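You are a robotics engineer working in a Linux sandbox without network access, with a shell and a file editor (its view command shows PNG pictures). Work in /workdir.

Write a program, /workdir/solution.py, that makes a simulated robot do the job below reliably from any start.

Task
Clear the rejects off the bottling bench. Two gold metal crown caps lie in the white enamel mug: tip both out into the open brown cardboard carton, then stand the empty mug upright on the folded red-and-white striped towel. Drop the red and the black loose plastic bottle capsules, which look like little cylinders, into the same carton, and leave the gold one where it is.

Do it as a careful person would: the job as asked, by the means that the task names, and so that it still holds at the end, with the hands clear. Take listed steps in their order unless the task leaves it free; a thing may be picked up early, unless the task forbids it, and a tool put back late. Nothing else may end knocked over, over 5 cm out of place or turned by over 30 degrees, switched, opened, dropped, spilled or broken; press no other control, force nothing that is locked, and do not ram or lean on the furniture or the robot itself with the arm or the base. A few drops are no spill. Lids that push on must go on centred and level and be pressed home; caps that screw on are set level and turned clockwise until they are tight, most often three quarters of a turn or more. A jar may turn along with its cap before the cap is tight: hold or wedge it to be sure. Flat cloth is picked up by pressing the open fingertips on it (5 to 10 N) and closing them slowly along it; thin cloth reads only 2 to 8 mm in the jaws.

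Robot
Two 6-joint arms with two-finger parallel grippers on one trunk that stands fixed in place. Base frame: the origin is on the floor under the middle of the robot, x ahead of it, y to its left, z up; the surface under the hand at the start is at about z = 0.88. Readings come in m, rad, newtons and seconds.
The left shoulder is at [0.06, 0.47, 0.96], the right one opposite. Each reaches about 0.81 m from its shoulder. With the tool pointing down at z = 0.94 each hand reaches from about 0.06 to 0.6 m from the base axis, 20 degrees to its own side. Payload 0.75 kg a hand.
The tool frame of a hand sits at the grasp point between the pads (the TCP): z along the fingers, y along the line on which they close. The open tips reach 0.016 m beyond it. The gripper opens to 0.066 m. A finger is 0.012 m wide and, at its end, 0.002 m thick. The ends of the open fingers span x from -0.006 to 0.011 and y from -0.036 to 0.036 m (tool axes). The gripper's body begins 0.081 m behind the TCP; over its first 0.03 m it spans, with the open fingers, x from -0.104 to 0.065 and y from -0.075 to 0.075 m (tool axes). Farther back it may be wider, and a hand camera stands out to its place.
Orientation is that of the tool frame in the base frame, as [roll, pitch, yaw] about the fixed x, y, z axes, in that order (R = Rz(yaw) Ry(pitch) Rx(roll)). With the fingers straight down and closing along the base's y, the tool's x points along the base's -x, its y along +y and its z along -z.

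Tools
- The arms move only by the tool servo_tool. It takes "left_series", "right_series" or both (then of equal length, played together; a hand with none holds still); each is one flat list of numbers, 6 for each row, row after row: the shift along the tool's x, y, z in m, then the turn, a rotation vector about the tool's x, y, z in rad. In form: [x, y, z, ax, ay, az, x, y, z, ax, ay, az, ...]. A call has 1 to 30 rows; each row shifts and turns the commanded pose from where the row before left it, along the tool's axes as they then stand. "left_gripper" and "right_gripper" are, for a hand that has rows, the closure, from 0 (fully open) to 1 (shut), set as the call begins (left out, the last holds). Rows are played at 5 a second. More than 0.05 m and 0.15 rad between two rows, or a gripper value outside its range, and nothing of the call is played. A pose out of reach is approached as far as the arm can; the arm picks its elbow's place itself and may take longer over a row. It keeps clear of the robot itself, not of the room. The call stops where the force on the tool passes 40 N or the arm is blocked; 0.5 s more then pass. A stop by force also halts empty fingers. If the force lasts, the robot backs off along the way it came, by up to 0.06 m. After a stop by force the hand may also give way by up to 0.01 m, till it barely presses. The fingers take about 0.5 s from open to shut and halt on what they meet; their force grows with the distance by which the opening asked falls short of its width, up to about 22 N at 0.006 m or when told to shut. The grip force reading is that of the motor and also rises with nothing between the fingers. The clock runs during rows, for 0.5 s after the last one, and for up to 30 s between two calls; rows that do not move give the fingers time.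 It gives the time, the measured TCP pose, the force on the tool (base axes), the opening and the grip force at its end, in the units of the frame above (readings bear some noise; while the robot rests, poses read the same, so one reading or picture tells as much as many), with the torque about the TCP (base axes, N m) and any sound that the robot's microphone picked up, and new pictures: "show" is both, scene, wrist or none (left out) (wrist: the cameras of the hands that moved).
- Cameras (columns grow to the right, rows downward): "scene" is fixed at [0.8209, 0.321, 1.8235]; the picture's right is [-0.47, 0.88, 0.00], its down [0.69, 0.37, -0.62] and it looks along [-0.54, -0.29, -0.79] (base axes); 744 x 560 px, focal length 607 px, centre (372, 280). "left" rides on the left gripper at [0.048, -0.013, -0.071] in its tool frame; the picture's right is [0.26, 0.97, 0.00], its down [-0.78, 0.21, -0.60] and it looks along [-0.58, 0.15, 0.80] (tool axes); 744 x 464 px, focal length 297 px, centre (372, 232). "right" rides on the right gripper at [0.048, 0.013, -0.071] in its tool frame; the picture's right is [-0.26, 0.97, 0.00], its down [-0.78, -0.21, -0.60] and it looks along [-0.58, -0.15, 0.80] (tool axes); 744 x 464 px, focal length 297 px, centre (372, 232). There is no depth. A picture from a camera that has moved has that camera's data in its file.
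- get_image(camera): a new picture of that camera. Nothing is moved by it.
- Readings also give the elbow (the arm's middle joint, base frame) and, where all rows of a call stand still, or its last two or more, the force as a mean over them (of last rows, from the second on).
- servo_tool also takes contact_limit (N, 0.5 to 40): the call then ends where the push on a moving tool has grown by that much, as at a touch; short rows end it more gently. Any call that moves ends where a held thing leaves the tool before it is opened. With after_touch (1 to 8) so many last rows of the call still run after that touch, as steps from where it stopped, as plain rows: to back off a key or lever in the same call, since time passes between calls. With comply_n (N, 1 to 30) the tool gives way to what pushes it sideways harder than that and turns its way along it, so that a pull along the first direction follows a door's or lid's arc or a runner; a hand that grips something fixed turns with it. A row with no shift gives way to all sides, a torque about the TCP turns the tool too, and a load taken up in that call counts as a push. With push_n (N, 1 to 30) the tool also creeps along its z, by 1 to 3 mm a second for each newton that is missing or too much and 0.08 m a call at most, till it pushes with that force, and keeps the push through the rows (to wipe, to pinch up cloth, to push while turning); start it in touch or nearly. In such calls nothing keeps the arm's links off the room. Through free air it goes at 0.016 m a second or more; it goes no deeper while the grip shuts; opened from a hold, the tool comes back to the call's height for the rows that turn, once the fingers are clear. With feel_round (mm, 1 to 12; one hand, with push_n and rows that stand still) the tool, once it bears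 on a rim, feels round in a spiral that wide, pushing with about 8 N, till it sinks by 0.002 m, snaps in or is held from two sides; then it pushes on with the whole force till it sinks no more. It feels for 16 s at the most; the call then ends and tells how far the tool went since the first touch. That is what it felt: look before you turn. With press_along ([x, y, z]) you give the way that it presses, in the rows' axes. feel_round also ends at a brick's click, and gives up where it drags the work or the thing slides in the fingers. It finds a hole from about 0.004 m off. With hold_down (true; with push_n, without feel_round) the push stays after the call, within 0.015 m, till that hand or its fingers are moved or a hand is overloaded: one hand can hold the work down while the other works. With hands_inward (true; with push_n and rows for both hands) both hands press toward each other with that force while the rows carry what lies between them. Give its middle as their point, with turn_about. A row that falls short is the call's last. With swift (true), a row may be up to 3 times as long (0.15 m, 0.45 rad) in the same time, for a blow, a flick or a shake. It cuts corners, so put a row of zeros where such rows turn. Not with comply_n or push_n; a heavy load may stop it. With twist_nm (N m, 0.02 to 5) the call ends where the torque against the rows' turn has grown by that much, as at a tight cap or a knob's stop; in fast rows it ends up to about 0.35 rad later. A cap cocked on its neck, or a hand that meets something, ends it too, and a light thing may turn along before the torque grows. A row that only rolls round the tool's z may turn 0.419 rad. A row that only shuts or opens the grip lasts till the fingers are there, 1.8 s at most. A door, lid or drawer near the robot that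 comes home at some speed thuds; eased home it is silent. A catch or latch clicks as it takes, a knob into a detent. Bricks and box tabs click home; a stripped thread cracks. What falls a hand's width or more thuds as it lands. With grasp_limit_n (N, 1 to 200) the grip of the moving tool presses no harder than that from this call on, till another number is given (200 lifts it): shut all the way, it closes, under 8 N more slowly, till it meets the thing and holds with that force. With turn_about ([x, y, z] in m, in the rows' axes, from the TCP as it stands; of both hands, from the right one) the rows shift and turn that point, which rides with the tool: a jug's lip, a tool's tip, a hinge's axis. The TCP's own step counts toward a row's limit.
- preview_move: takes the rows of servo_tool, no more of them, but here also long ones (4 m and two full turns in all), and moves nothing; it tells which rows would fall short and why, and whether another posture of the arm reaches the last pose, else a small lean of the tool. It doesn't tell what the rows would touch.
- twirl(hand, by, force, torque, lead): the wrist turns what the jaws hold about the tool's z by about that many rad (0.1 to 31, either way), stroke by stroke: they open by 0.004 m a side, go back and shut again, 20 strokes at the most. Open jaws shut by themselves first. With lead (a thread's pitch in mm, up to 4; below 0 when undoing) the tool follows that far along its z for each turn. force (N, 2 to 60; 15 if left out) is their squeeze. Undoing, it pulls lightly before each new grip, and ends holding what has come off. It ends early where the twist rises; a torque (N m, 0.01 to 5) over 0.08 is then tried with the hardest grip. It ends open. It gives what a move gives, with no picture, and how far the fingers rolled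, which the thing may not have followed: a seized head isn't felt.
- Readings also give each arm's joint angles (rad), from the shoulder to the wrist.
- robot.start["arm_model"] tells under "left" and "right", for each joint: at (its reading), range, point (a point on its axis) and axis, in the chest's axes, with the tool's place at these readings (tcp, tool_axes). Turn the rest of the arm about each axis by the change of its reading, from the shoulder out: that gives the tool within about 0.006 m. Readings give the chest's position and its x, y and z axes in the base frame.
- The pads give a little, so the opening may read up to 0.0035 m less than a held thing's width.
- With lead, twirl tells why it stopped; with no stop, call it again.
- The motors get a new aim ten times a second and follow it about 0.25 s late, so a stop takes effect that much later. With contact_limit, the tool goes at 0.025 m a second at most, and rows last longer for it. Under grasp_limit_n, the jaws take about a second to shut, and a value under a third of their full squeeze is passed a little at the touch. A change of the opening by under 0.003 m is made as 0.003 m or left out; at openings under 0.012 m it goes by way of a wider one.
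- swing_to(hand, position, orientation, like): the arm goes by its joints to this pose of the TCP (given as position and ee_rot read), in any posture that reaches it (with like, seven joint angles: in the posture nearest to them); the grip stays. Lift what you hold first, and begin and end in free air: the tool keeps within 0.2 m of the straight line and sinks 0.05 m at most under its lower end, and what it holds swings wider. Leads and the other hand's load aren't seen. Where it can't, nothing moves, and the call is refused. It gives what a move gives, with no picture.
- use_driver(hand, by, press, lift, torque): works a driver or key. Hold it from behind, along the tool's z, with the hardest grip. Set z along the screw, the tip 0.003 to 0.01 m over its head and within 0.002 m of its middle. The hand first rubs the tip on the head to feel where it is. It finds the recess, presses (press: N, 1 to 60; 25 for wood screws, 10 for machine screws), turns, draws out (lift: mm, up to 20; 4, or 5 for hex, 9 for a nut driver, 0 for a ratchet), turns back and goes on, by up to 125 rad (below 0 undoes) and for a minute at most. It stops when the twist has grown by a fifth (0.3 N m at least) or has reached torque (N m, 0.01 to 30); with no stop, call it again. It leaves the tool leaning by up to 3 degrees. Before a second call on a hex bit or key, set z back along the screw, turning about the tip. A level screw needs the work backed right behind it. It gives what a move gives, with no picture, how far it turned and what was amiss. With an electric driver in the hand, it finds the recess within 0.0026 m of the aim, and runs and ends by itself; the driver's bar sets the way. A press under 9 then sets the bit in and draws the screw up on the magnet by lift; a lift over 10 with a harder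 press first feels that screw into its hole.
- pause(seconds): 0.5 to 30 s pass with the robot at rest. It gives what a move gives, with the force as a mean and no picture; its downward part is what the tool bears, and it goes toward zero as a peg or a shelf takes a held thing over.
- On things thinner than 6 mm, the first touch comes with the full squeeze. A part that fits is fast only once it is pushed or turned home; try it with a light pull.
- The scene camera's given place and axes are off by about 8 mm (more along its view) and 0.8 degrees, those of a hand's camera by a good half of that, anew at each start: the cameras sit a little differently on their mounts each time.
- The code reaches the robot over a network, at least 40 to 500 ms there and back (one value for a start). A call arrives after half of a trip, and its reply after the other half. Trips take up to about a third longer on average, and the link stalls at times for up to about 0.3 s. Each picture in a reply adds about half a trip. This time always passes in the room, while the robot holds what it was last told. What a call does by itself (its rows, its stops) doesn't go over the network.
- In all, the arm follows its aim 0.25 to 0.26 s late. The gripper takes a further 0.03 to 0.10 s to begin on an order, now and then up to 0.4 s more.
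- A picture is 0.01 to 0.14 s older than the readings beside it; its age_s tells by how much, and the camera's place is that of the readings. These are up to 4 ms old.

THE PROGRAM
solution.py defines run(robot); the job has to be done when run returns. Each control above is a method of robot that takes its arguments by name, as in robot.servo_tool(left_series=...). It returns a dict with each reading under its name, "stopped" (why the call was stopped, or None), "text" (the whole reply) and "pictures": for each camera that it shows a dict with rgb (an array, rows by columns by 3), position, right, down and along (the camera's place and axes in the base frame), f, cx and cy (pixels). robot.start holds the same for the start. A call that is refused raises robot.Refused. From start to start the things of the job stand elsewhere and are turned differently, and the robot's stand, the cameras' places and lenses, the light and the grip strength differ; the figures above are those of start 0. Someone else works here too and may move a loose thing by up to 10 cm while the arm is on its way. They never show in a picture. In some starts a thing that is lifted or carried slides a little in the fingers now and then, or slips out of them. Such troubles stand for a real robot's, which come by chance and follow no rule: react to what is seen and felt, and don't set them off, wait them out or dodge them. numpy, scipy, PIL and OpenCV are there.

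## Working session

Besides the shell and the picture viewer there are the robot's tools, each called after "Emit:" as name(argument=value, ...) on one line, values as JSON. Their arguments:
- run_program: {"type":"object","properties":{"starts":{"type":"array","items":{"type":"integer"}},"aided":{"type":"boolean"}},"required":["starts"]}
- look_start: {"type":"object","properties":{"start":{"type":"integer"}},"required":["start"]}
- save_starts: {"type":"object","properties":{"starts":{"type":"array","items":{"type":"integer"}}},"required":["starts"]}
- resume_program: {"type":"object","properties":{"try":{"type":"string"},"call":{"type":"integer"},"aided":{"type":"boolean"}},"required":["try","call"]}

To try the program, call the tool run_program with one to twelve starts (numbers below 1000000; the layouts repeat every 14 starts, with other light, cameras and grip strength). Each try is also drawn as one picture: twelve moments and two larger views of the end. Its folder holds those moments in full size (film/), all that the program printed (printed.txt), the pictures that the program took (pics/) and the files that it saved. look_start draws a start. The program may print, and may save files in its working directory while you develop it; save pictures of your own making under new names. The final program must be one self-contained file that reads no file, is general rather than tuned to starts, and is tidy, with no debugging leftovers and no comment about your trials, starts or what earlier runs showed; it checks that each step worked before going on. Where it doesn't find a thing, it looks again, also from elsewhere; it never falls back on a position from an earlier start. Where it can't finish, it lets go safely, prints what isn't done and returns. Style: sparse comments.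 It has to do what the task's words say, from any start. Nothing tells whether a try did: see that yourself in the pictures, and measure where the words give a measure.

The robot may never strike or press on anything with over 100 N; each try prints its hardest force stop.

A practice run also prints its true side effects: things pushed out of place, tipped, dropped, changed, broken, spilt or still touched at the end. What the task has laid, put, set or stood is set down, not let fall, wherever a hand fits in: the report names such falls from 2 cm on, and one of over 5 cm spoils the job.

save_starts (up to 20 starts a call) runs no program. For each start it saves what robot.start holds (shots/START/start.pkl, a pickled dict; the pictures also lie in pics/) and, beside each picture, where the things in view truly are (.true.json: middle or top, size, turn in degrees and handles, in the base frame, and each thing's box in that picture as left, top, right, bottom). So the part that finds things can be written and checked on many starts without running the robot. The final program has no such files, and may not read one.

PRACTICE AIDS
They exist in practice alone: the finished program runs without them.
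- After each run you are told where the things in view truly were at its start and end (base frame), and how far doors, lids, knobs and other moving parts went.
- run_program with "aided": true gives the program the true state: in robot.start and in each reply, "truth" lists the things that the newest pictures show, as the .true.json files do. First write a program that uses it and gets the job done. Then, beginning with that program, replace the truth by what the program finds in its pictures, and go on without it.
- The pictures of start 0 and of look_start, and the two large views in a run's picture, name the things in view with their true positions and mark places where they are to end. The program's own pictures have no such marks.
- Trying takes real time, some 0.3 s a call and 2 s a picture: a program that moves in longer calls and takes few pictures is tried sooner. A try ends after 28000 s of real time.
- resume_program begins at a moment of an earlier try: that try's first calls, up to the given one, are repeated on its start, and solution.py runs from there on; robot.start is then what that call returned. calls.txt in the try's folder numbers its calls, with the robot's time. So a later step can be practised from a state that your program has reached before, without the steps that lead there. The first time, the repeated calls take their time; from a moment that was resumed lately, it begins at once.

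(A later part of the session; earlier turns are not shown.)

View /tmp/m0.png

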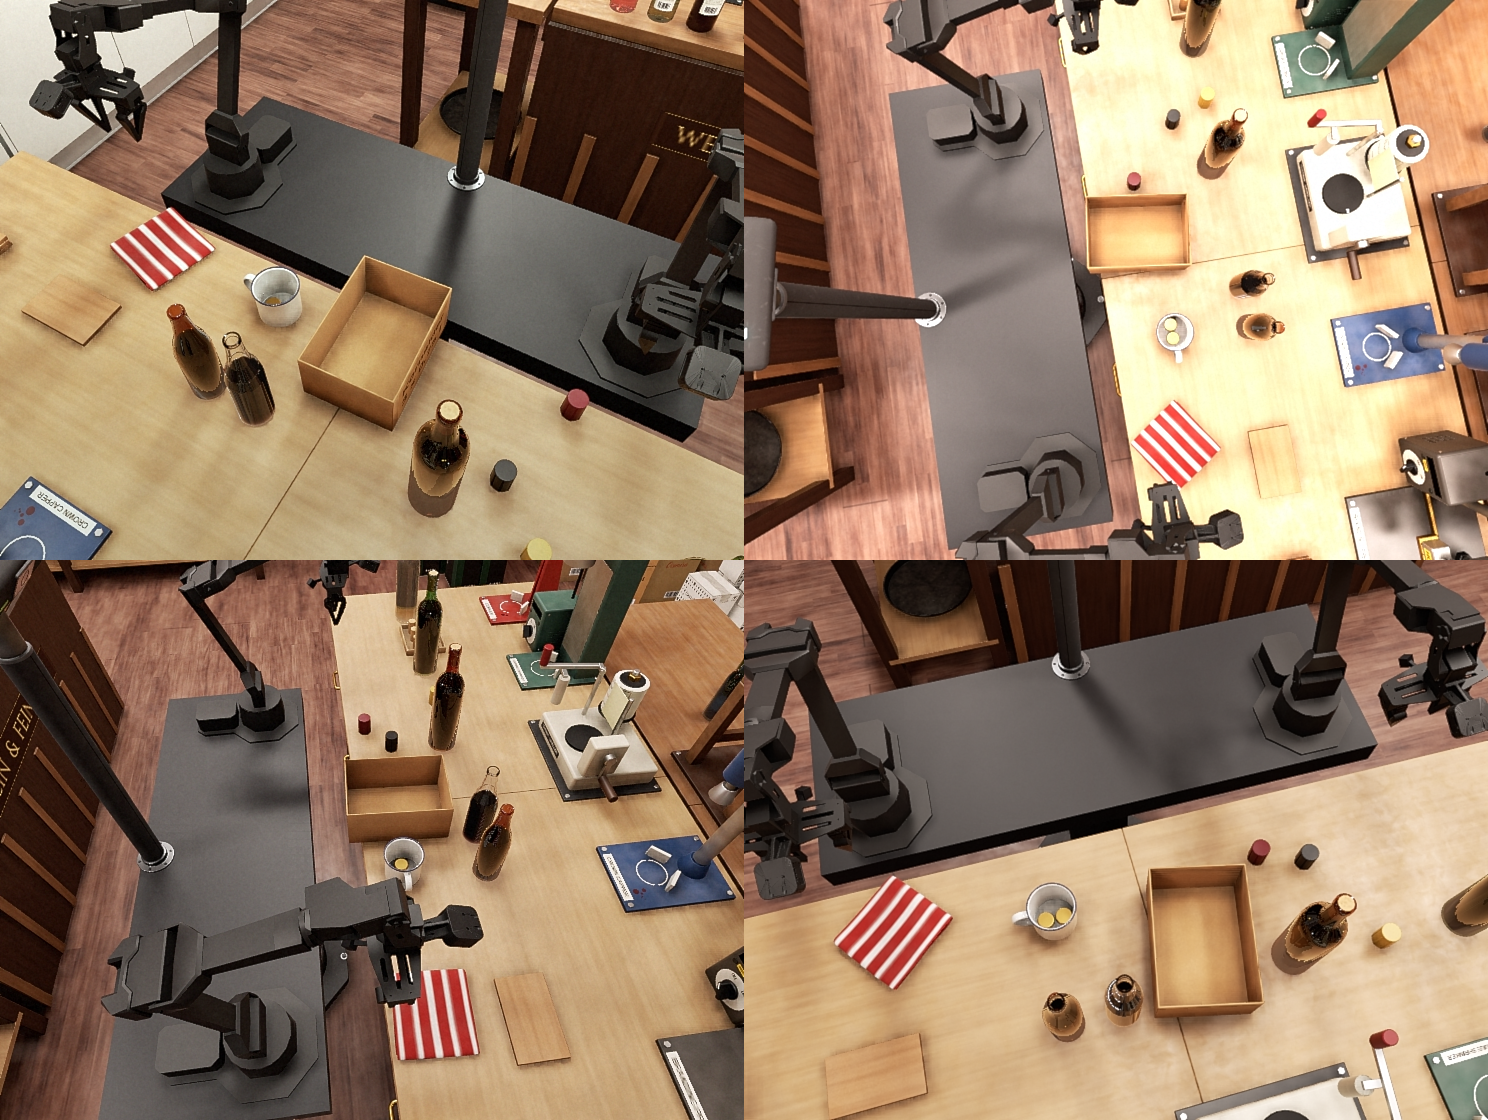

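View /tmp/m1.png

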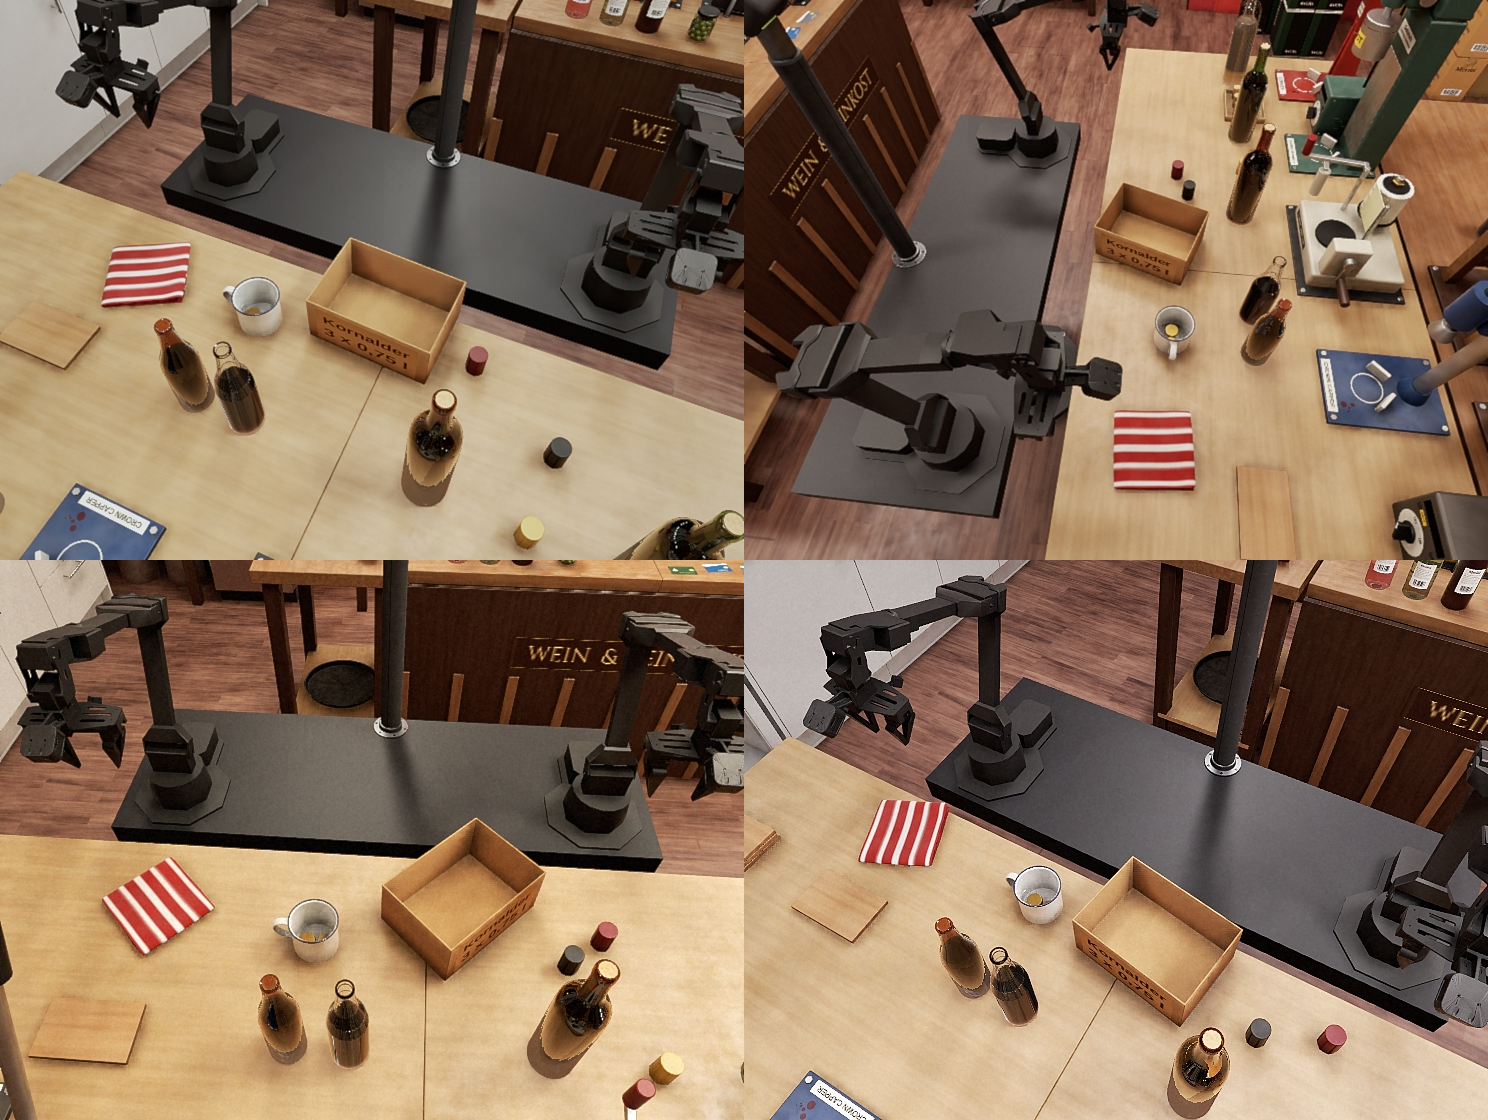

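View /tmp/m2.png

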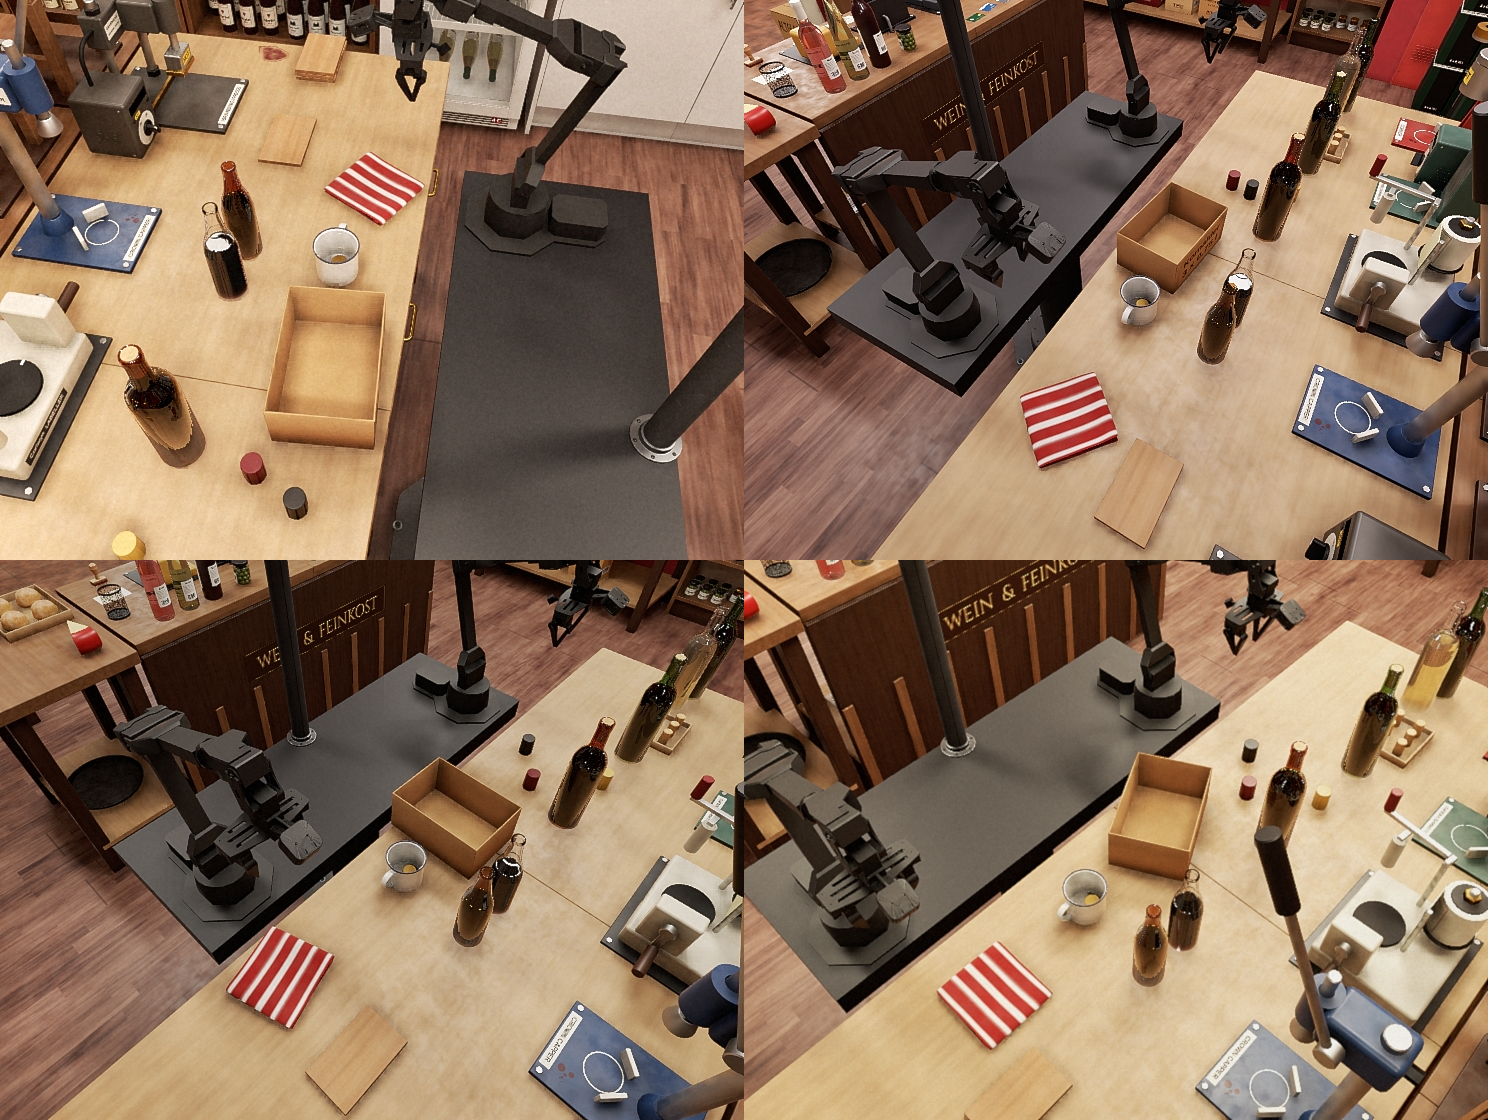

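View /tmp/m3.png

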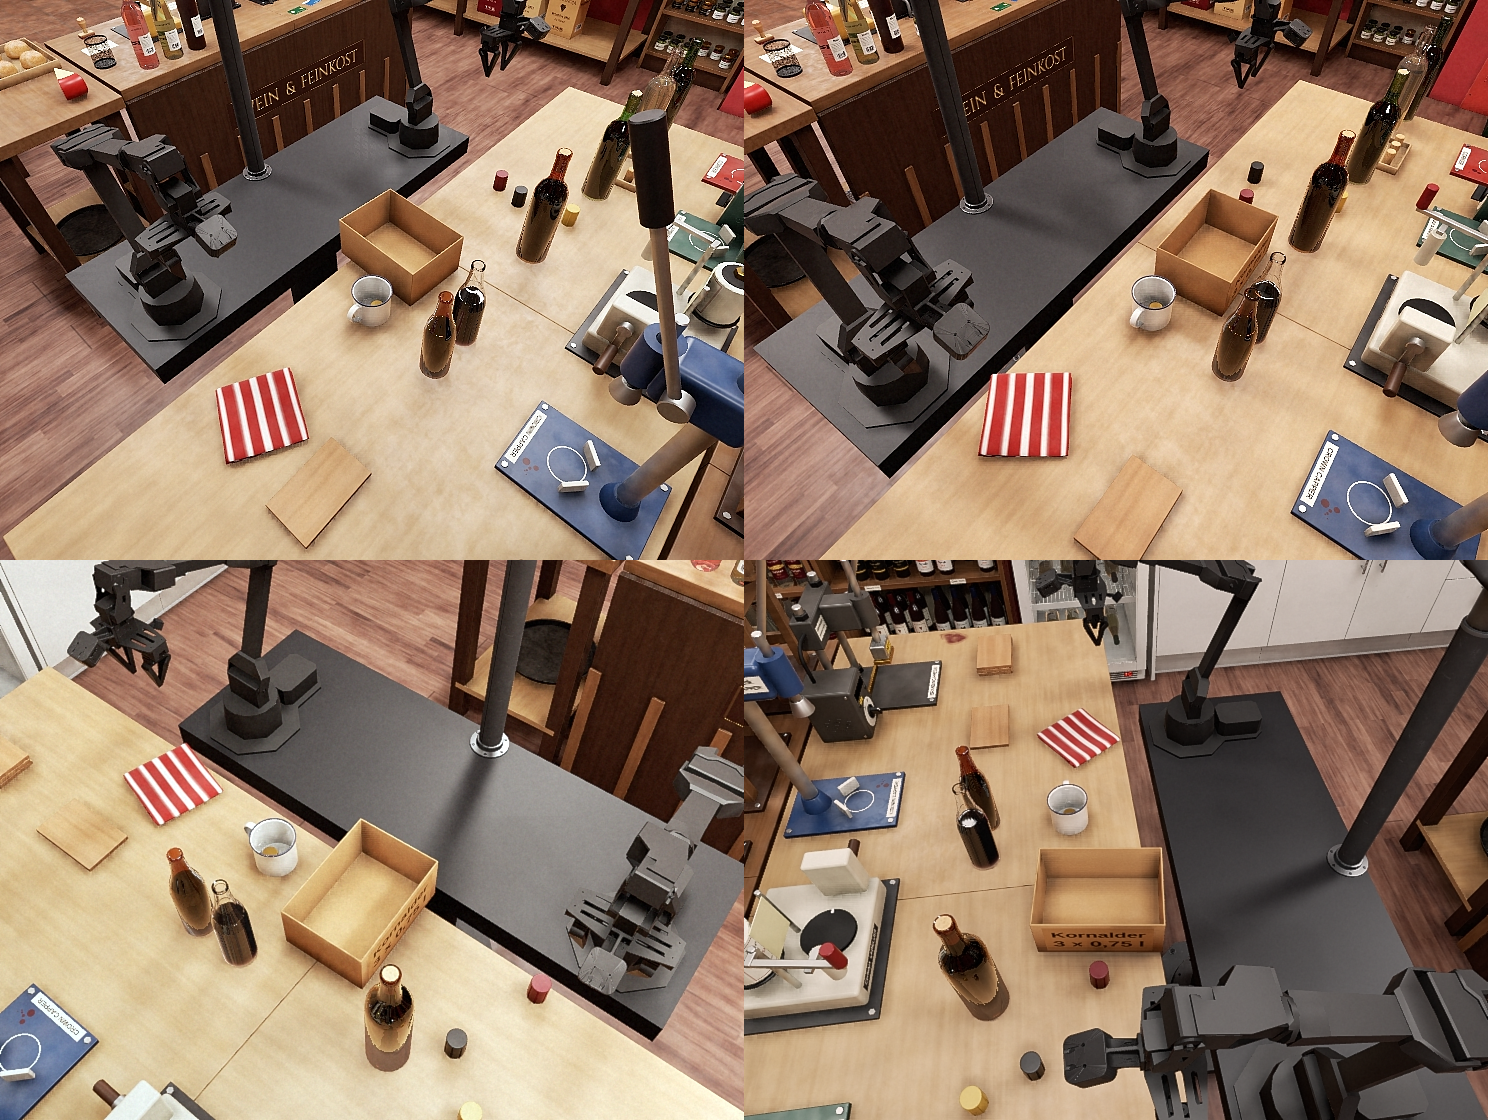

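```bash
cd /workdir; python3 - <<'E'
import cv2,numpy as np
def crop(s,x,y,w=200,h=170,z=2.4):
    im=cv2.imread(f'shots/{s}/pics/000_scene.png')[y:y+h,x:x+w]
    im=(255*(im/255.)**0.6).astype(np.uint8)
    return cv2.resize(im,None,fx=z,fy=z,interpolation=cv2.INTER_CUBIC)
a=[crop(0,0,0),crop(6,0,40),crop(9,150,130),crop(8,320,0),crop(11,460,0),crop(13,60,190)]
cv2.imwrite('/tmp/a.png',np.vstack([np.hstack(a[:3]),np.hstack(a[3:])]))
ims=[cv2.resize(cv2.imread(f'shots/{s}/pics/000_{c}.png'),None,fx=.5,fy=.5,interpolation=cv2.INTER_AREA) for s in range(1,7) for c in ['right','left']]
cv2.imwrite('/tmp/b.png',np.vstack([np.hstack(ims[i:i+4]) for i in range(0,12,4)]))
E
```

```text
(no output)
```

View /tmp/a.png

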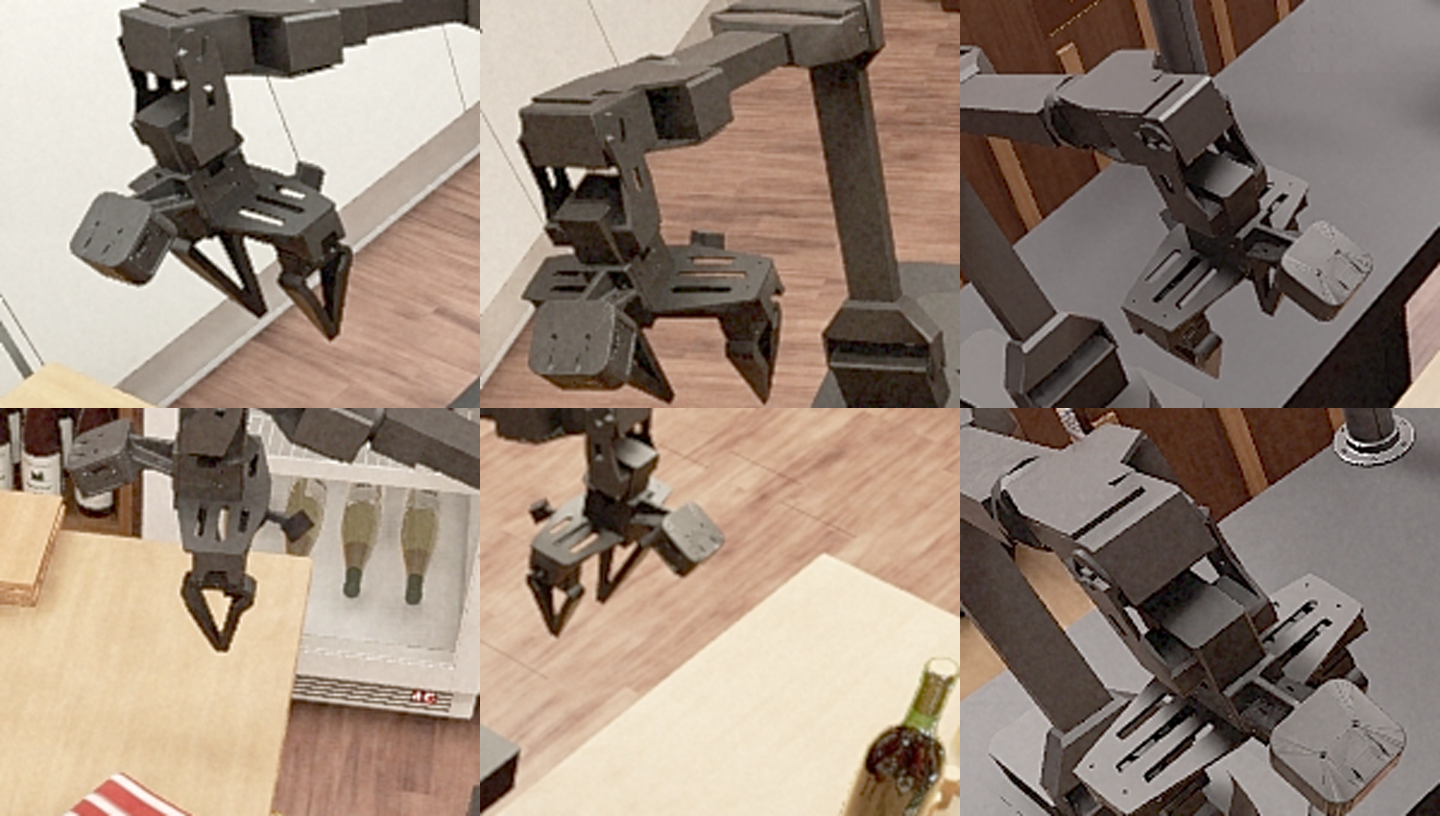

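View /tmp/b.png

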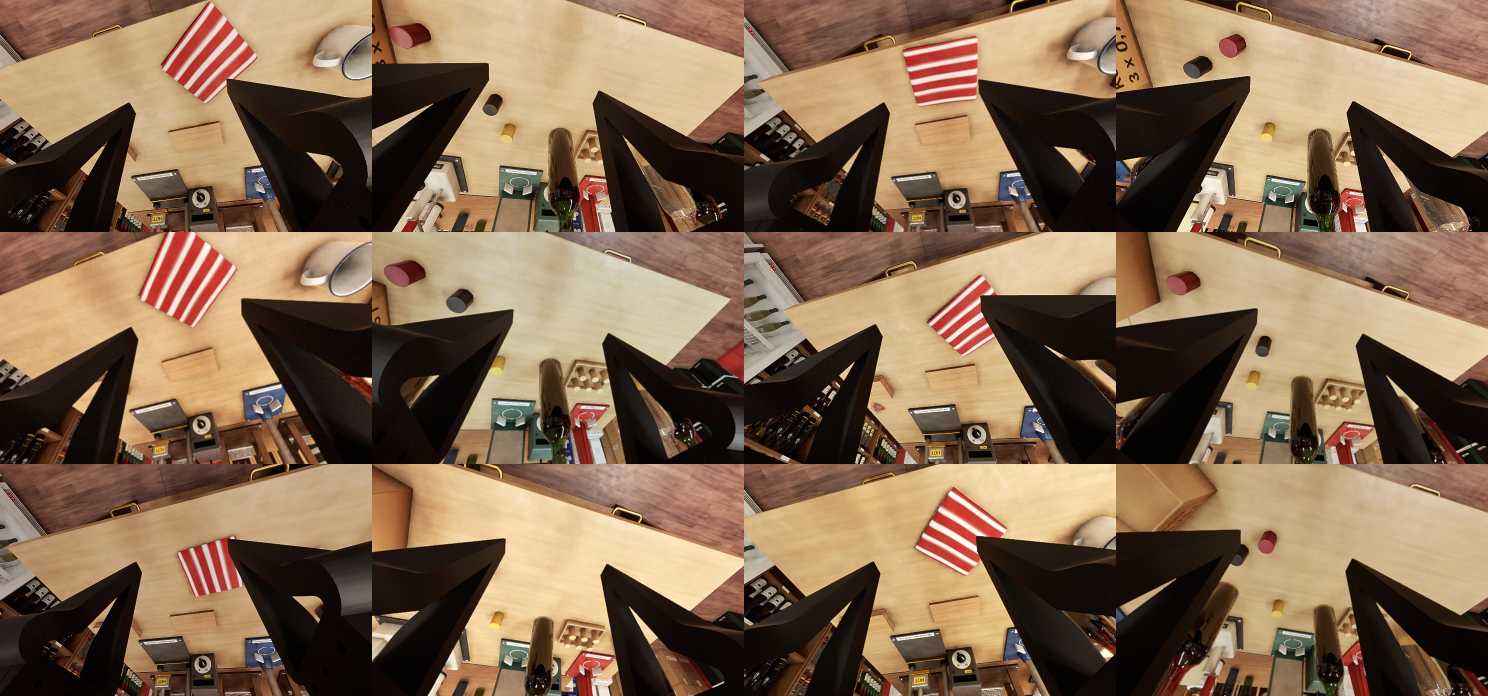

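```bash
cd /workdir; mkdir -p dev; cat > dev/base0.py <<'E'
import numpy as np, pickle, cv2
from scipy.spatial.transform import Rotation as Rot
np.set_printoptions(precision=4,suppress=True,linewidth=200)
LOG=[]
def down(az,lean=0,roll=0):
    R=Rot.from_euler('z',az)*Rot.from_euler('y',np.pi-lean)*Rot.from_euler('z',roll)
    return R.as_matrix()
class Arm:
    def __init__(s,robot,side):
        s.r=robot;s.side=side;s.take(robot.start);s.cp=s.p.copy();s.cR=s.R.copy()
    def take(s,o):
        s.o=o;s.p=np.array(o[s.side+'_position']);s.R=Rot.from_euler('xyz',o[s.side+'_ee_rot']).as_matrix()
    def go(s,p,R=None,step=0.03,astep=0.12,hold=0,grip=None,tag='',**kw):
        R=s.cR if R is None else R
        p=np.array(p,float)
        rv=Rot.from_matrix(s.cR.T@R).as_rotvec()
        n=max(1,int(np.ceil(max(np.linalg.norm(p-s.cp)/step,np.linalg.norm(rv)/astep))))
        rows=[];Rk=s.cR
        for k in range(n):
            rows+=list(Rk.T@(p-s.cp)/n)+list(rv/n);Rk=Rk@Rot.from_rotvec(rv/n).as_matrix()
        rows+=[0.]*6*hold
        while rows:
            a={s.side+'_series':[float(x) for x in rows[:180]]};rows=rows[180:]
            if grip is not None:a[s.side+'_gripper']=grip
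            a.update(kw)
            if rows:a.pop('show',None)
            o=s.r.servo_tool(**a);s.take(o)
        s.cp,s.cR=p,R
        print(tag,'t',o['clock'],'cmd',p,'err',(s.p-p)*1000,'rot',np.degrees(Rot.from_matrix(s.R@R.T).as_rotvec()).round(1),'F',o[s.side+'_ft_force'],'open',o[s.side+'_opening'],o[s.side+'_grasp_force'],o['stopped'])
        LOG.append((tag,s.side,p,R,o))
        return o
def thing(o,name):
    return [t for t in o['truth'] if t['name']==name]
E
cat > dev/e1.py <<'E'
def run(robot):
    print(type(robot.start['truth']), str(robot.start['truth'])[:600])
    a=Arm(robot,'right')
    mug=np.array(thing(robot.start,'enamel mug')[0]['centre']);car=np.array(thing(robot.start,'empty waste carton')[0]['centre']);tow=np.array(thing(robot.start,'folded tea towel')[0]['centre'])
    sh=np.array([.06,-.47,.96])
    az=np.arctan2(mug[1]-sh[1],mug[0]-sh[0])
    o=a.go(a.cp,tag='zero'); print(o['text'])
    a.go(a.cp,tag='zero')
    R=down(az)
    g=mug+R[:,1]*0.041;g[2]=0.94
    o=a.go(g+[0,0,.16],R,tag='over',show='both');print(o['text'],o.keys())
    a.go(a.cp,tag='zero')
    a.go(a.cp,tag='zero',hold=5)
    for i in range(4): a.go(a.cp+[0.002,0,0],tag='small x')
    for i in range(4): a.go(a.cp-[0.002,0,0],tag='small -x')
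    for i in range(4): a.go(a.cp+[0,0,0.002],tag='small z')
    for i in range(4): a.go(a.cp-[0,0,0.002],tag='small -z')
    a.go(g+[0,0,.11],tag='d1',show='wrist')
    a.go(g+[0,0,.06],tag='d2',show='both')
    a.go(g+[0,0,.0],tag='d3',show='both')
    a.go(a.cp,grip=1,hold=4,tag='grip',show='both')
    a.go(g+[0,0,.16],tag='lift',show='both')
    az2=np.arctan2(car[1]-sh[1],car[0]-sh[0])
    u=np.array([np.cos(az2),np.sin(az2),0])
    q=car.copy();q[2]=1.17
    a.go(q,down(az2,np.radians(45),-np.pi/4),tag='c45',show='both')
    q=car+u*0.03;q[2]=1.17
    for an in (80,100,110,120,130):
        o=a.go(q,down(az2,np.radians(an),-np.pi/2),tag='c%d'%an,show='both',hold=2)
        print([t['centre'] for t in thing(o,'crown cap')],[(t['centre'],t['tilt']) for t in thing(o,'enamel mug')])
    a.go(q,down(az2,np.radians(45),-np.pi/4),tag='c45')
    a.go(g+[0,0,.16],R,tag='back',show='wrist')
    az3=np.arctan2(tow[1]-sh[1],tow[0]-sh[0]);R=down(az3)
    g=tow+R[:,1]*.041;g[2]=.957
    a.go(g+[0,0,.1],R,tag='tow',show='both')
    a.go(g+[0,0,.03],R,tag='tow2',show='wrist')
    for i in range(8): a.go(a.cp-[0,0,.005],tag='dn',hold=2)
    a.go(a.cp,grip=0.3,hold=3,tag='open',show='both')
    a.go(a.cp+[0,0,.12],tag='up',show='both')
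    pickle.dump(LOG,open('log.pkl','wb'))
E
cat dev/base0.py dev/e1.py > solution.py
```

```text
(no output)
```

Emit:
run_program(starts=[1], aided=true)

```text
start 1: the program ran to its end; ended at 62 s after 46 calls; force stops 1, the hardest at 40 N; side effects: none; picture: runs/002_start1/film.png
truly, at the start (base frame, m): enamel mug middle [0.4, -0.174, 0.92], turned -90.0 degrees; empty waste carton middle [0.354, 0.087, 0.935], turned 173.0 degrees; crown cap middle [0.4, -0.142, 0.887], turned -90.0 degrees; crown cap middle [0.4, -0.176, 0.887], turned -90.0 degrees; folded tea towel middle [0.36, -0.433, 0.888], turned 34.0 degrees; shrink capsule middle [0.371, 0.227, 0.905], turned 157.0 degrees; shrink capsule middle [0.496, 0.37, 0.905], turned 108.0 degrees; corked bottle middle [0.59, 0.571, 1.03], turned -90.0 degrees; shrink capsule middle [0.59, 0.411, 0.905], turned -90.0 degrees; corked bottle middle [0.575, 0.241, 1.03], turned -90.0 degrees; wooden box lid middle [0.59, -0.509, 0.885], turned -90.0 degrees; new cork middle [0.582, 0.676, 0.908], turned -34.0 degrees
truly, at the end (base frame, m): enamel mug middle [0.548, -0.23, 0.92], turned -129.0 degrees; empty waste carton middle [0.354, 0.087, 0.935], turned 173.0 degrees; folded tea towel middle [0.36, -0.433, 0.888], turned 34.0 degrees; shrink capsule middle [0.371, 0.227, 0.905], turned 157.0 degrees; shrink capsule middle [0.496, 0.37, 0.905], turned 108.0 degrees; juice bottle middle [0.611, -0.165, 0.995], turned -91.0 degrees; juice bottle middle [0.59, -0.079, 0.995], turned -90.0 degrees; cloths drawer middle [0.445, -0.27, 0.745], slid to 0.0 (shut 0.0, open 0.315); wooden box lid middle [0.59, -0.509, 0.885], turned -90.0 degrees; corked bottle middle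 [0.59, 0.571, 1.03], turned -90.0 degrees; shrink capsule middle [0.59, 0.411, 0.905], turned -90.0 degrees; corked bottle middle [0.575, 0.241, 1.03], turned -90.0 degrees; new cork middle [0.582, 0.676, 0.908], turned -34.0 degrees; bottle labeller crank middle [0.848, -0.059, 0.966], turned to 0.0 degrees (shut 0.0, open 360.0)
truly, parts that move: cloths drawer slides from 0 (shut) to 315 (open) mm: 0 at the start, 0 to 0 on the way, 0 at the end; ribbon drawer slides from 0 (shut) to 315 (open) mm: 0 at the start, 0 to 0 on the way, 0 at the end; bottle labeller crank turns from 0 (shut) to 360 (open) degrees: 0 at the start, 0 to 0 on the way, 0 at the end; labeller turntable turns from 0 (shut) to 360 (open) degrees: 0 at the start, 0 to 0 on the way, 0 at the end
 t 38.1 cmd [0.368  0.1135 1.17  ] err [ -0.9038   3.769  -12.8   ] rot [-2.   0.3  0.1] F [-9.0, -16.9, -0.1] open 0.0024 28.5 None
[[0.381, 0.107, 1.176]] [([0.373, 0.104, 1.203], 119)]
c130 t 39.7 cmd [0.368  0.1135 1.17  ] err [ -1.1038   3.869  -11.7   ] rot [-2.   0.3  0. ] F [-10.7, -18.3, 0.5] open 0.0024 28.4 None
[[0.379, 0.103, 1.176]] [([0.369, 0.097, 1.201], 129)]
c45 t 42.3 cmd [0.368  0.1135 1.17  ] err [  3.2962   7.069  -39.3   ] rot [ 17.5 -33.7   1.7] F [1.2, -1.6, -8.2] open 0.0024 28.4 None
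back t 45.4 cmd [ 0.3731 -0.1431  1.1   ] err [ 71.8213  43.9768 -84.7   ] rot [ 19.  -33.8   1.4] F [11.2, 13.1, -2.2] open 0.0024 28.1 None
tow t 47.2 cmd [ 0.355  -0.3923  1.057 ] err [ 106.9186  170.4083 -105.8   ] rot [ 14.3 -36.   15.2] F [13.4, 11.4, -2.8] open 0.0024 28.1 None
tow2 t 48.5 cmd [ 0.355  -0.3923  0.987 ] err [148.5186 194.0083 -42.7   ] rot [ 16.2 -41.7  16.6] F [-17.7, -10.3, 23.6] open 0.003 28.1 None
dn t 49.7 cmd [ 0.355  -0.3923  0.982 ] err [152.6186 195.6083 -39.2   ] rot [ 16.2 -41.9  16.6] F [-19.1, -10.6, 26.1] open 0.003 28.4 None
dn t 50.9 cmd [ 0.355  -0.3923  0.977 ] err [155.9186 197.0083 -35.1   ] rot [ 16.2 -42.2  16.9] F [-20.1, -12.0, 27.9] open 0.0032 28.2 None
dn t 52.0 cmd [ 0.355  -0.3923  0.972 ] err [159.2186 198.9083 -30.4   ] rot [ 16.3 -42.5  17. ] F [-22.2, -12.8, 30.0] open 0.0032 27.9 None
dn t 52.9 cmd [ 0.355  -0.3923  0.967 ] err [161.9186 200.1083 -25.    ] rot [ 16.3 -43.   17.3] F [10.4, 6.0, 5.1] open 0.003 28.5 stopped in row 2 (right hand): the force on the tool passed its limit at 40 N (the readings are from after the stop); the commanded pose is now the measured one
dn t 54.1 cmd [ 0.355  -0.3923  0.962 ] err [162.1186 200.0083 -19.8   ] rot [ 16.3 -43.   17.3] F [-6.7, -2.4, 5.1] open 0.0028 27.6 None
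dn t 55.3 cmd [ 0.355  -0.3923  0.957 ] err [164.8186 201.7083 -14.5   ] rot [ 16.5 -43.4  17.2] F [-15.0, -8.7, 6.8] open 0.0028 28.1 None
dn t 56.5 cmd [ 0.355  -0.3923  0.952 ] err [167.9186 203.3083  -9.5   ] rot [ 16.6 -43.6  17.2] F [-15.3, -8.8, 8.0] open 0.0028 27.8 None
dn t 57.7 cmd [ 0.355  -0.3923  0.947 ] err [171.5186 205.6083  -4.4   ] rot [ 16.7 -44.2  17.5] F [-16.7, -7.9, 11.1] open 0.0028 27.9 None
open t 60.1 cmd [ 0.355  -0.3923  0.947 ] err [171.4186 206.0083  -4.2   ] rot [ 16.8 -44.2  17.7] F [0.7, 0.6, 0.9] open 0.0458 0.0 None
up t 61.6 cmd [ 0.355  -0.3923  1.067 ] err [102.8186 164.0083 -60.5   ] rot [ 16.  -42.3  17.1] F [13.0, 8.4, -0.4] open 0.0458 0.0 None
```

```bash
cd /workdir; ls runs/002_start1 runs/002_start1/pics | head -30; cut -c1-260 runs/002_start1/printed.txt | head -100; cut -c1-200 runs/002_start1/calls.txt | sed -n 25,36p
```

```text
runs/002_start1:
calls.txt
film
film.png
log.pkl
pics
printed.txt
solution.py

runs/002_start1/pics:
000_left.json
000_left.png
000_right.json
000_right.png
000_scene.json
000_scene.png
003_right.json
003_right.png
003_scene.json
003_scene.png
024_right.json
024_right.png
026_right.json
026_right.png
026_scene.json
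026_scene.png
027_right.json
027_right.png
027_scene.json
027_scene.png
<class 'list'> [{'name': 'enamel mug', 'centre': [0.4, -0.174, 0.92], 'size': [0.118, 0.086, 0.08], 'yaw': -90.0, 'tilt': 0, 'foot_top_z': [0.88, 0.96], 'handles': [[0.4, -0.231, 0.931]]}, {'name': 'empty waste carton', 'centre': [0.354, 0.087, 0.935], 'size':
zero t 0.8 cmd [ 0.3005 -0.4699  1.158 ] err [0.  0.1 0. ] rot [0. 0. 0.] F [-0.5, -1.3, -2.2] open 0.066 0.0 None
clock: 0.8
left_position: [0.3004, 0.47, 1.1576]
left_ee_rot: [3.14, -0.009, -3.14]
left_ft_force: [-0.9, -1.1, -1.0]
left_mean force: [-0.74, -0.62, -1.35]
left_ft_torque: [0.08, -0.28, 0.05]
left_opening: 0.066
left_grasp_force: 0.0
left_joint angles: [0.002, -0.335, 0.0, 1.587, -0.002, 1.901, 0.002]
left_elbow: [0.0181, 0.47, 1.263]
right_position: [0.3005, -0.4698, 1.158]
right_ee_rot: [3.14, -0.007, 3.14]
right_ft_force: [-0.5, -1.3, -2.2]
right_mean force: [-0.71, -0.75, -1.47]
right_ft_torque: [0.05, -0.29, 0.05]
right_opening: 0.066
right_grasp_force: 0.0
right_joint angles: [0.0, -0.335, 0.0, 1.585, 0.002, 1.901, 0.0]
right_elbow: [0.0171, -0.47, 1.2629]
right joints allow a turn about the tool's z of: [2.967, -2.967]
chest position: [0.0001, -0.0001, 0.9599]
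chest axes: [[1.0, 0.0, 0.0], [0.0, 1.0, 0.0], [0.0, 0.0, 1.0]]
zero t 1.6 cmd [ 0.3005 -0.4699  1.158 ] err [0.  0.1 0.1] rot [0. 0. 0.] F [-1.2, -1.0, -1.1] open 0.066 0.0 None
over t 4.5 cmd [ 0.3731 -0.1431  1.1   ] err [-0.8787 -3.0232 -1.2   ] rot [-0.6  0.1 -0.4] F [-13.8, -15.7, -13.7] open 0.066 0.0 None
clock: 4.5
left_position: [0.3003, 0.4701, 1.1576]
left_ee_rot: [3.14, -0.01, -3.14]
left_ft_force: [-0.2, -0.2, -1.3]
left_ft_torque: [0.0, -0.23, 0.02]
left_opening: 0.066
left_grasp_force: 0.0
left_joint angles: [0.0, -0.335, 0.0, 1.587, -0.002, 1.901, 0.002]
left_elbow: [0.0181, 0.47, 1.263]
right_position: [0.3722, -0.1461, 1.0988]
right_ee_rot: [-3.135, -0.009, -2.433]
right_ft_force: [-13.8, -15.7, -13.7]
right_ft_torque: [0.28, -0.19, -0.01]
right_opening: 0.066
right_grasp_force: 0.0
right_joint angles: [0.806, 0.365, 0.0, 0.939, -0.007, 1.848, 0.096]
right_elbow: [0.172, -0.3528, 1.219]
right joints allow a turn about the tool's z of: [2.967, -3.142]
chest position: [0.0001, -0.0001, 0.9599]
chest axes: [[1.0, 0.0, 0.0], [0.0, 1.0, 0.0], [0.0, 0.0, 1.0]] dict_keys(['stopped', 'text', 'clock', 'left_position', 'left_ee_rot', 'left_ft_force', 'left_ft_torque', 'left_opening', 'left_grasp_force', 'left_joint angles', 'left_elbow', 'right_position', '
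zero t 5.4 cmd [ 0.3731 -0.1431  1.1   ] err [-0.5787 -1.7232 -1.4   ] rot [-0.6  0.1 -0.3] F [-14.8, -16.5, -12.8] open 0.066 0.1 None
zero t 7.2 cmd [ 0.3731 -0.1431  1.1   ] err [-0.4787 -1.5232 -1.1   ] rot [-0.5  0.1 -0.3] F [-13.5, -14.5, -11.3] open 0.066 0.1 None
small x t 8.0 cmd [ 0.3751 -0.1431  1.1   ] err [-1.9787 -0.7232 -1.6   ] rot [-0.6  0.1 -0.2] F [-16.2, -16.4, -14.6] open 0.066 0.1 None
small x t 8.8 cmd [ 0.3771 -0.1431  1.1   ] err [-2.3787 -0.2232 -1.5   ] rot [-0.6  0.1 -0.2] F [-17.3, -16.9, -14.7] open 0.066 0.0 None
small x t 9.6 cmd [ 0.3791 -0.1431  1.1   ] err [-1.6787 -0.3232 -1.5   ] rot [-0.6  0.1 -0.2] F [-17.2, -16.2, -14.0] open 0.066 0.1 None
small x t 10.4 cmd [ 0.3811 -0.1431  1.1   ] err [-2.1787  1.0768 -0.9   ] rot [-0.6  0.1 -0. ] F [-16.7, -16.3, -14.8] open 0.066 0.1 None
small -x t 11.2 cmd [ 0.3791 -0.1431  1.1   ] err [-0.0787  1.0768 -0.9   ] rot [-0.6  0.1 -0.2] F [0.4, 0.0, 2.8] open 0.066 0.1 None
small -x t 11.9 cmd [ 0.3771 -0.1431  1.1   ] err [ 1.0213  0.9768 -3.5   ] rot [-0.9  0.4 -0.2] F [11.0, 9.3, 10.6] open 0.066 0.1 None
small -x t 12.7 cmd [ 0.3751 -0.1431  1.1   ] err [ 2.0213  0.9768 -6.7   ] rot [-1.2  0.7 -0.2] F [12.8, 13.5, 10.9] open 0.066 0.0 None
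small -x t 13.5 cmd [ 0.3731 -0.1431  1.1   ] err [ 2.7213  2.0768 -7.3   ] rot [-1.3  0.8 -0.2] F [13.9, 14.0, 11.4] open 0.066 0.0 None
small z t 14.3 cmd [ 0.3731 -0.1431  1.102 ] err [ 2.2213  2.3768 -9.3   ] rot [-1.3  0.8 -0.2] F [1.1, -0.3, -3.2] open 0.066 0.0 None
small z t 15.2 cmd [ 0.3731 -0.1431  1.104 ] err [  1.2213   1.9768 -10.2   ] rot [-1.4  0.9 -0.1] F [-9.1, -9.0, -12.0] open 0.066 0.1 None
small z t 16.0 cmd [ 0.3731 -0.1431  1.106 ] err [ 1.3213  2.0768 -8.7   ] rot [-1.2  0.7 -0.2] F [-11.9, -12.2, -13.2] open 0.066 0.0 None
small z t 16.8 cmd [ 0.3731 -0.1431  1.108 ] err [ 1.0213  1.7768 -9.    ] rot [-1.2  0.6 -0.2] F [-4.3, -5.1, -7.0] open 0.066 0.0 None
small -z t 17.6 cmd [ 0.3731 -0.1431  1.106 ] err [ 1.0213  1.8768 -6.8   ] rot [-1.2  0.6 -0.2] F [0.8, 1.3, -1.2] open 0.066 0.1 None
small -z t 18.4 cmd [ 0.3731 -0.1431  1.104 ] err [ 1.4213  2.3768 -6.    ] rot [-1.1  0.5 -0.2] F [12.0, 12.9, 11.6] open 0.066 0.1 None
small -z t 19.1 cmd [ 0.3731 -0.1431  1.102 ] err [ 1.8213  2.8768 -7.8   ] rot [-1.2  0.7 -0. ] F [12.5, 13.5, 11.4] open 0.066 0.1 None
small -z t 19.9 cmd [ 0.3731 -0.1431  1.1   ] err [ 2.0213  3.0768 -6.3   ] rot [-1.2  0.7 -0. ] F [12.8, 13.6, 12.0] open 0.066 0.1 None
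d1 t 20.9 cmd [ 0.3731 -0.1431  1.05  ] err [  1.9213   3.5768 -13.9   ] rot [-1.9  1.2 -0.1] F [17.1, 16.1, 6.4] open 0.066 0.0 None
d2 t 21.9 cmd [ 0.3731 -0.1431  1.    ] err [ -0.0787   2.0768 -11.5   ] rot [-1.6  0.9 -0. ] F [13.2, 14.7, 3.6] open 0.066 0.0 None
d3 t 23.2 cmd [ 0.3731 -0.1431  0.94  ] err [0.7213 2.0768 2.4   ] rot [-0.3 -0.2 -0. ] F [1.9, 3.8, 6.1] open 0.066 0.1 None
grip t 25.6 cmd [ 0.3731 -0.1431  0.94  ] err [ 0.3213  1.1768 -1.3   ] rot [-0.3 -0.2 -0. ] F [1.1, 2.3, 5.9] open 0.0032 28.0 None
lift t 27.5 cmd [ 0.3731 -0.1431  1.1   ] err [ -1.6787  -0.0232 -10.4   ] rot [-1.2  0.5 -0. ] F [-10.6, -12.9, -13.7] open 0.0032 27.8 None
c45 t 30.6 cmd [0.354 0.087 1.17 ] err [  2.1  -2.2 -12.6] rot [-2.   0.1 -0.4] F [-11.9, -23.6, -15.8] open 0.0024 27.3 None
c80 t 33.4 cmd [0.368  0.1135 1.17  ] err [  0.7962   8.769  -33.1   ] rot [-3.3  0.8 -0. ] F [11.4, 23.3, 4.0] open 0.0024 28.0 None
[] [([0.392, 0.139, 1.178], 78)]
c100 t 35.1 cmd [0.368  0.1135 1.17  ] err [-0.6038  2.069  -6.7   ] rot [-1.3 -0.2  0. ] F [2.3, 4.6, 5.1] open 0.0024 28.0 None
[[0.384, 0.111, 1.182]] [([0.382, 0.118, 1.21], 100)]
c110 t 36.6 cmd [0.368  0.1135 1.17  ] err [-0.1038  2.569  -6.3   ] rot [-1.2 -0.1 -0.2] F [2.2, 4.6, 4.7] open 0.0024 28.2 None
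[[0.383, 0.108, 1.183]] [([0.377, 0.109, 1.21], 110)]
c120 t 38.1 cmd [0.368  0.1135 1.17  ] err [ -0.9038   3.769  -12.8   ] rot [-2.   0.3  0.1] F [-9.0, -16.9, -0.1] open 0.0024 28.5 None
[[0.381, 0.107, 1.176]] [([0.373, 0.104, 1.203], 119)]
c130 t 39.7 cmd [0.368  0.1135 1.17  ] err [ -1.1038   3.869  -11.7   ] rot [-2.   0.3  0. ] F [-10.7, -18.3, 0.5] open 0.0024 28.4 None
[[0.379, 0.103, 1.176]] [([0.369, 0.097, 1.201], 129)]
c45 t 42.3 cmd [0.368  0.1135 1.17  ] err [  3.2962   7.069  -39.3   ] rot [ 17.5 -33.7   1.7] F [1.2, -1.6, -8.2] open 0.0024 28.4 None
back t 45.4 cmd [ 0.3731 -0.1431  1.1   ] err [ 71.8213  43.9768 -84.7   ] rot [ 19.  -33.8   1.4] F [11.2, 13.1, -2.2] open 0.0024 28.1 None
tow t 47.2 cmd [ 0.355  -0.3923  1.057 ] err [ 106.9186  170.4083 -105.8   ] rot [ 14.3 -36.   15.2] F [13.4, 11.4, -2.8] open 0.0024 28.1 None
tow2 t 48.5 cmd [ 0.355  -0.3923  0.987 ] err [148.5186 194.0083 -42.7   ] rot [ 16.2 -41.7  16.6] F [-17.7, -10.3, 23.6] open 0.003 28.1 None
dn t 49.7 cmd [ 0.355  -0.3923  0.982 ] err [152.6186 195.6083 -39.2   ] rot [ 16.2 -41.9  16.6] F [-19.1, -10.6, 26.1] open 0.003 28.4 None
dn t 50.9 cmd [ 0.355  -0.3923  0.977 ] err [155.9186 197.0083 -35.1   ] rot [ 16.2 -42.2  16.9] F [-20.1, -12.0, 27.9] open 0.0032 28.2 None
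dn t 52.0 cmd [ 0.355  -0.3923  0.972 ] err [159.2186 198.9083 -30.4   ] rot [ 16.3 -42.5  17. ] F [-22.2, -12.8, 30.0] open 0.0032 27.9 None
dn t 52.9 cmd [ 0.355  -0.3923  0.967 ] err [161.9186 200.1083 -25.    ] rot [ 16.3 -43.   17.3] F [10.4, 6.0, 5.1] open 0.003 28.5 stopped in row 2 (right hand): the force on the tool passed its limit at 40 N (the readings are from after the stop); the comman
dn t 54.1 cmd [ 0.355  -0.3923  0.962 ] err [162.1186 200.0083 -19.8   ] rot [ 16.3 -43.   17.3] F [-6.7, -2.4, 5.1] open 0.0028 27.6 None
dn t 55.3 cmd [ 0.355  -0.3923  0.957 ] err [164.8186 201.7083 -14.5   ] rot [ 16.5 -43.4  17.2] F [-15.0, -8.7, 6.8] open 0.0028 28.1 None
dn t 56.5 cmd [ 0.355  -0.3923  0.952 ] err [167.9186 203.3083  -9.5   ] rot [ 16.6 -43.6  17.2] F [-15.3, -8.8, 8.0] open 0.0028 27.8 None
dn t 57.7 cmd [ 0.355  -0.3923  0.947 ] err [171.5186 205.6083  -4.4   ] rot [ 16.7 -44.2  17.5] F [-16.7, -7.9, 11.1] open 0.0028 27.9 None
open t 60.1 cmd [ 0.355  -0.3923  0.947 ] err [171.4186 206.0083  -4.2   ] rot [ 16.8 -44.2  17.7] F [0.7, 0.6, 0.9] open 0.0458 0.0 None
up t 61.6 cmd [ 0.355  -0.3923  1.067 ] err [102.8186 164.0083 -60.5   ] rot [ 16.  -42.3  17.1] F [13.0, 8.4, -0.4] open 0.0458 0.0 None
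25 25.6 s servo_tool
26 27.5 s servo_tool
27 30.6 s servo_tool
28 33.4 s servo_tool
29 35.1 s servo_tool
30 36.6 s servo_tool
31 38.1 s servo_tool
32 39.7 s servo_tool
33 42.3 s servo_tool
34 45.4 s servo_tool
35 47.2 s servo_tool
36 48.5 s servo_tool
```

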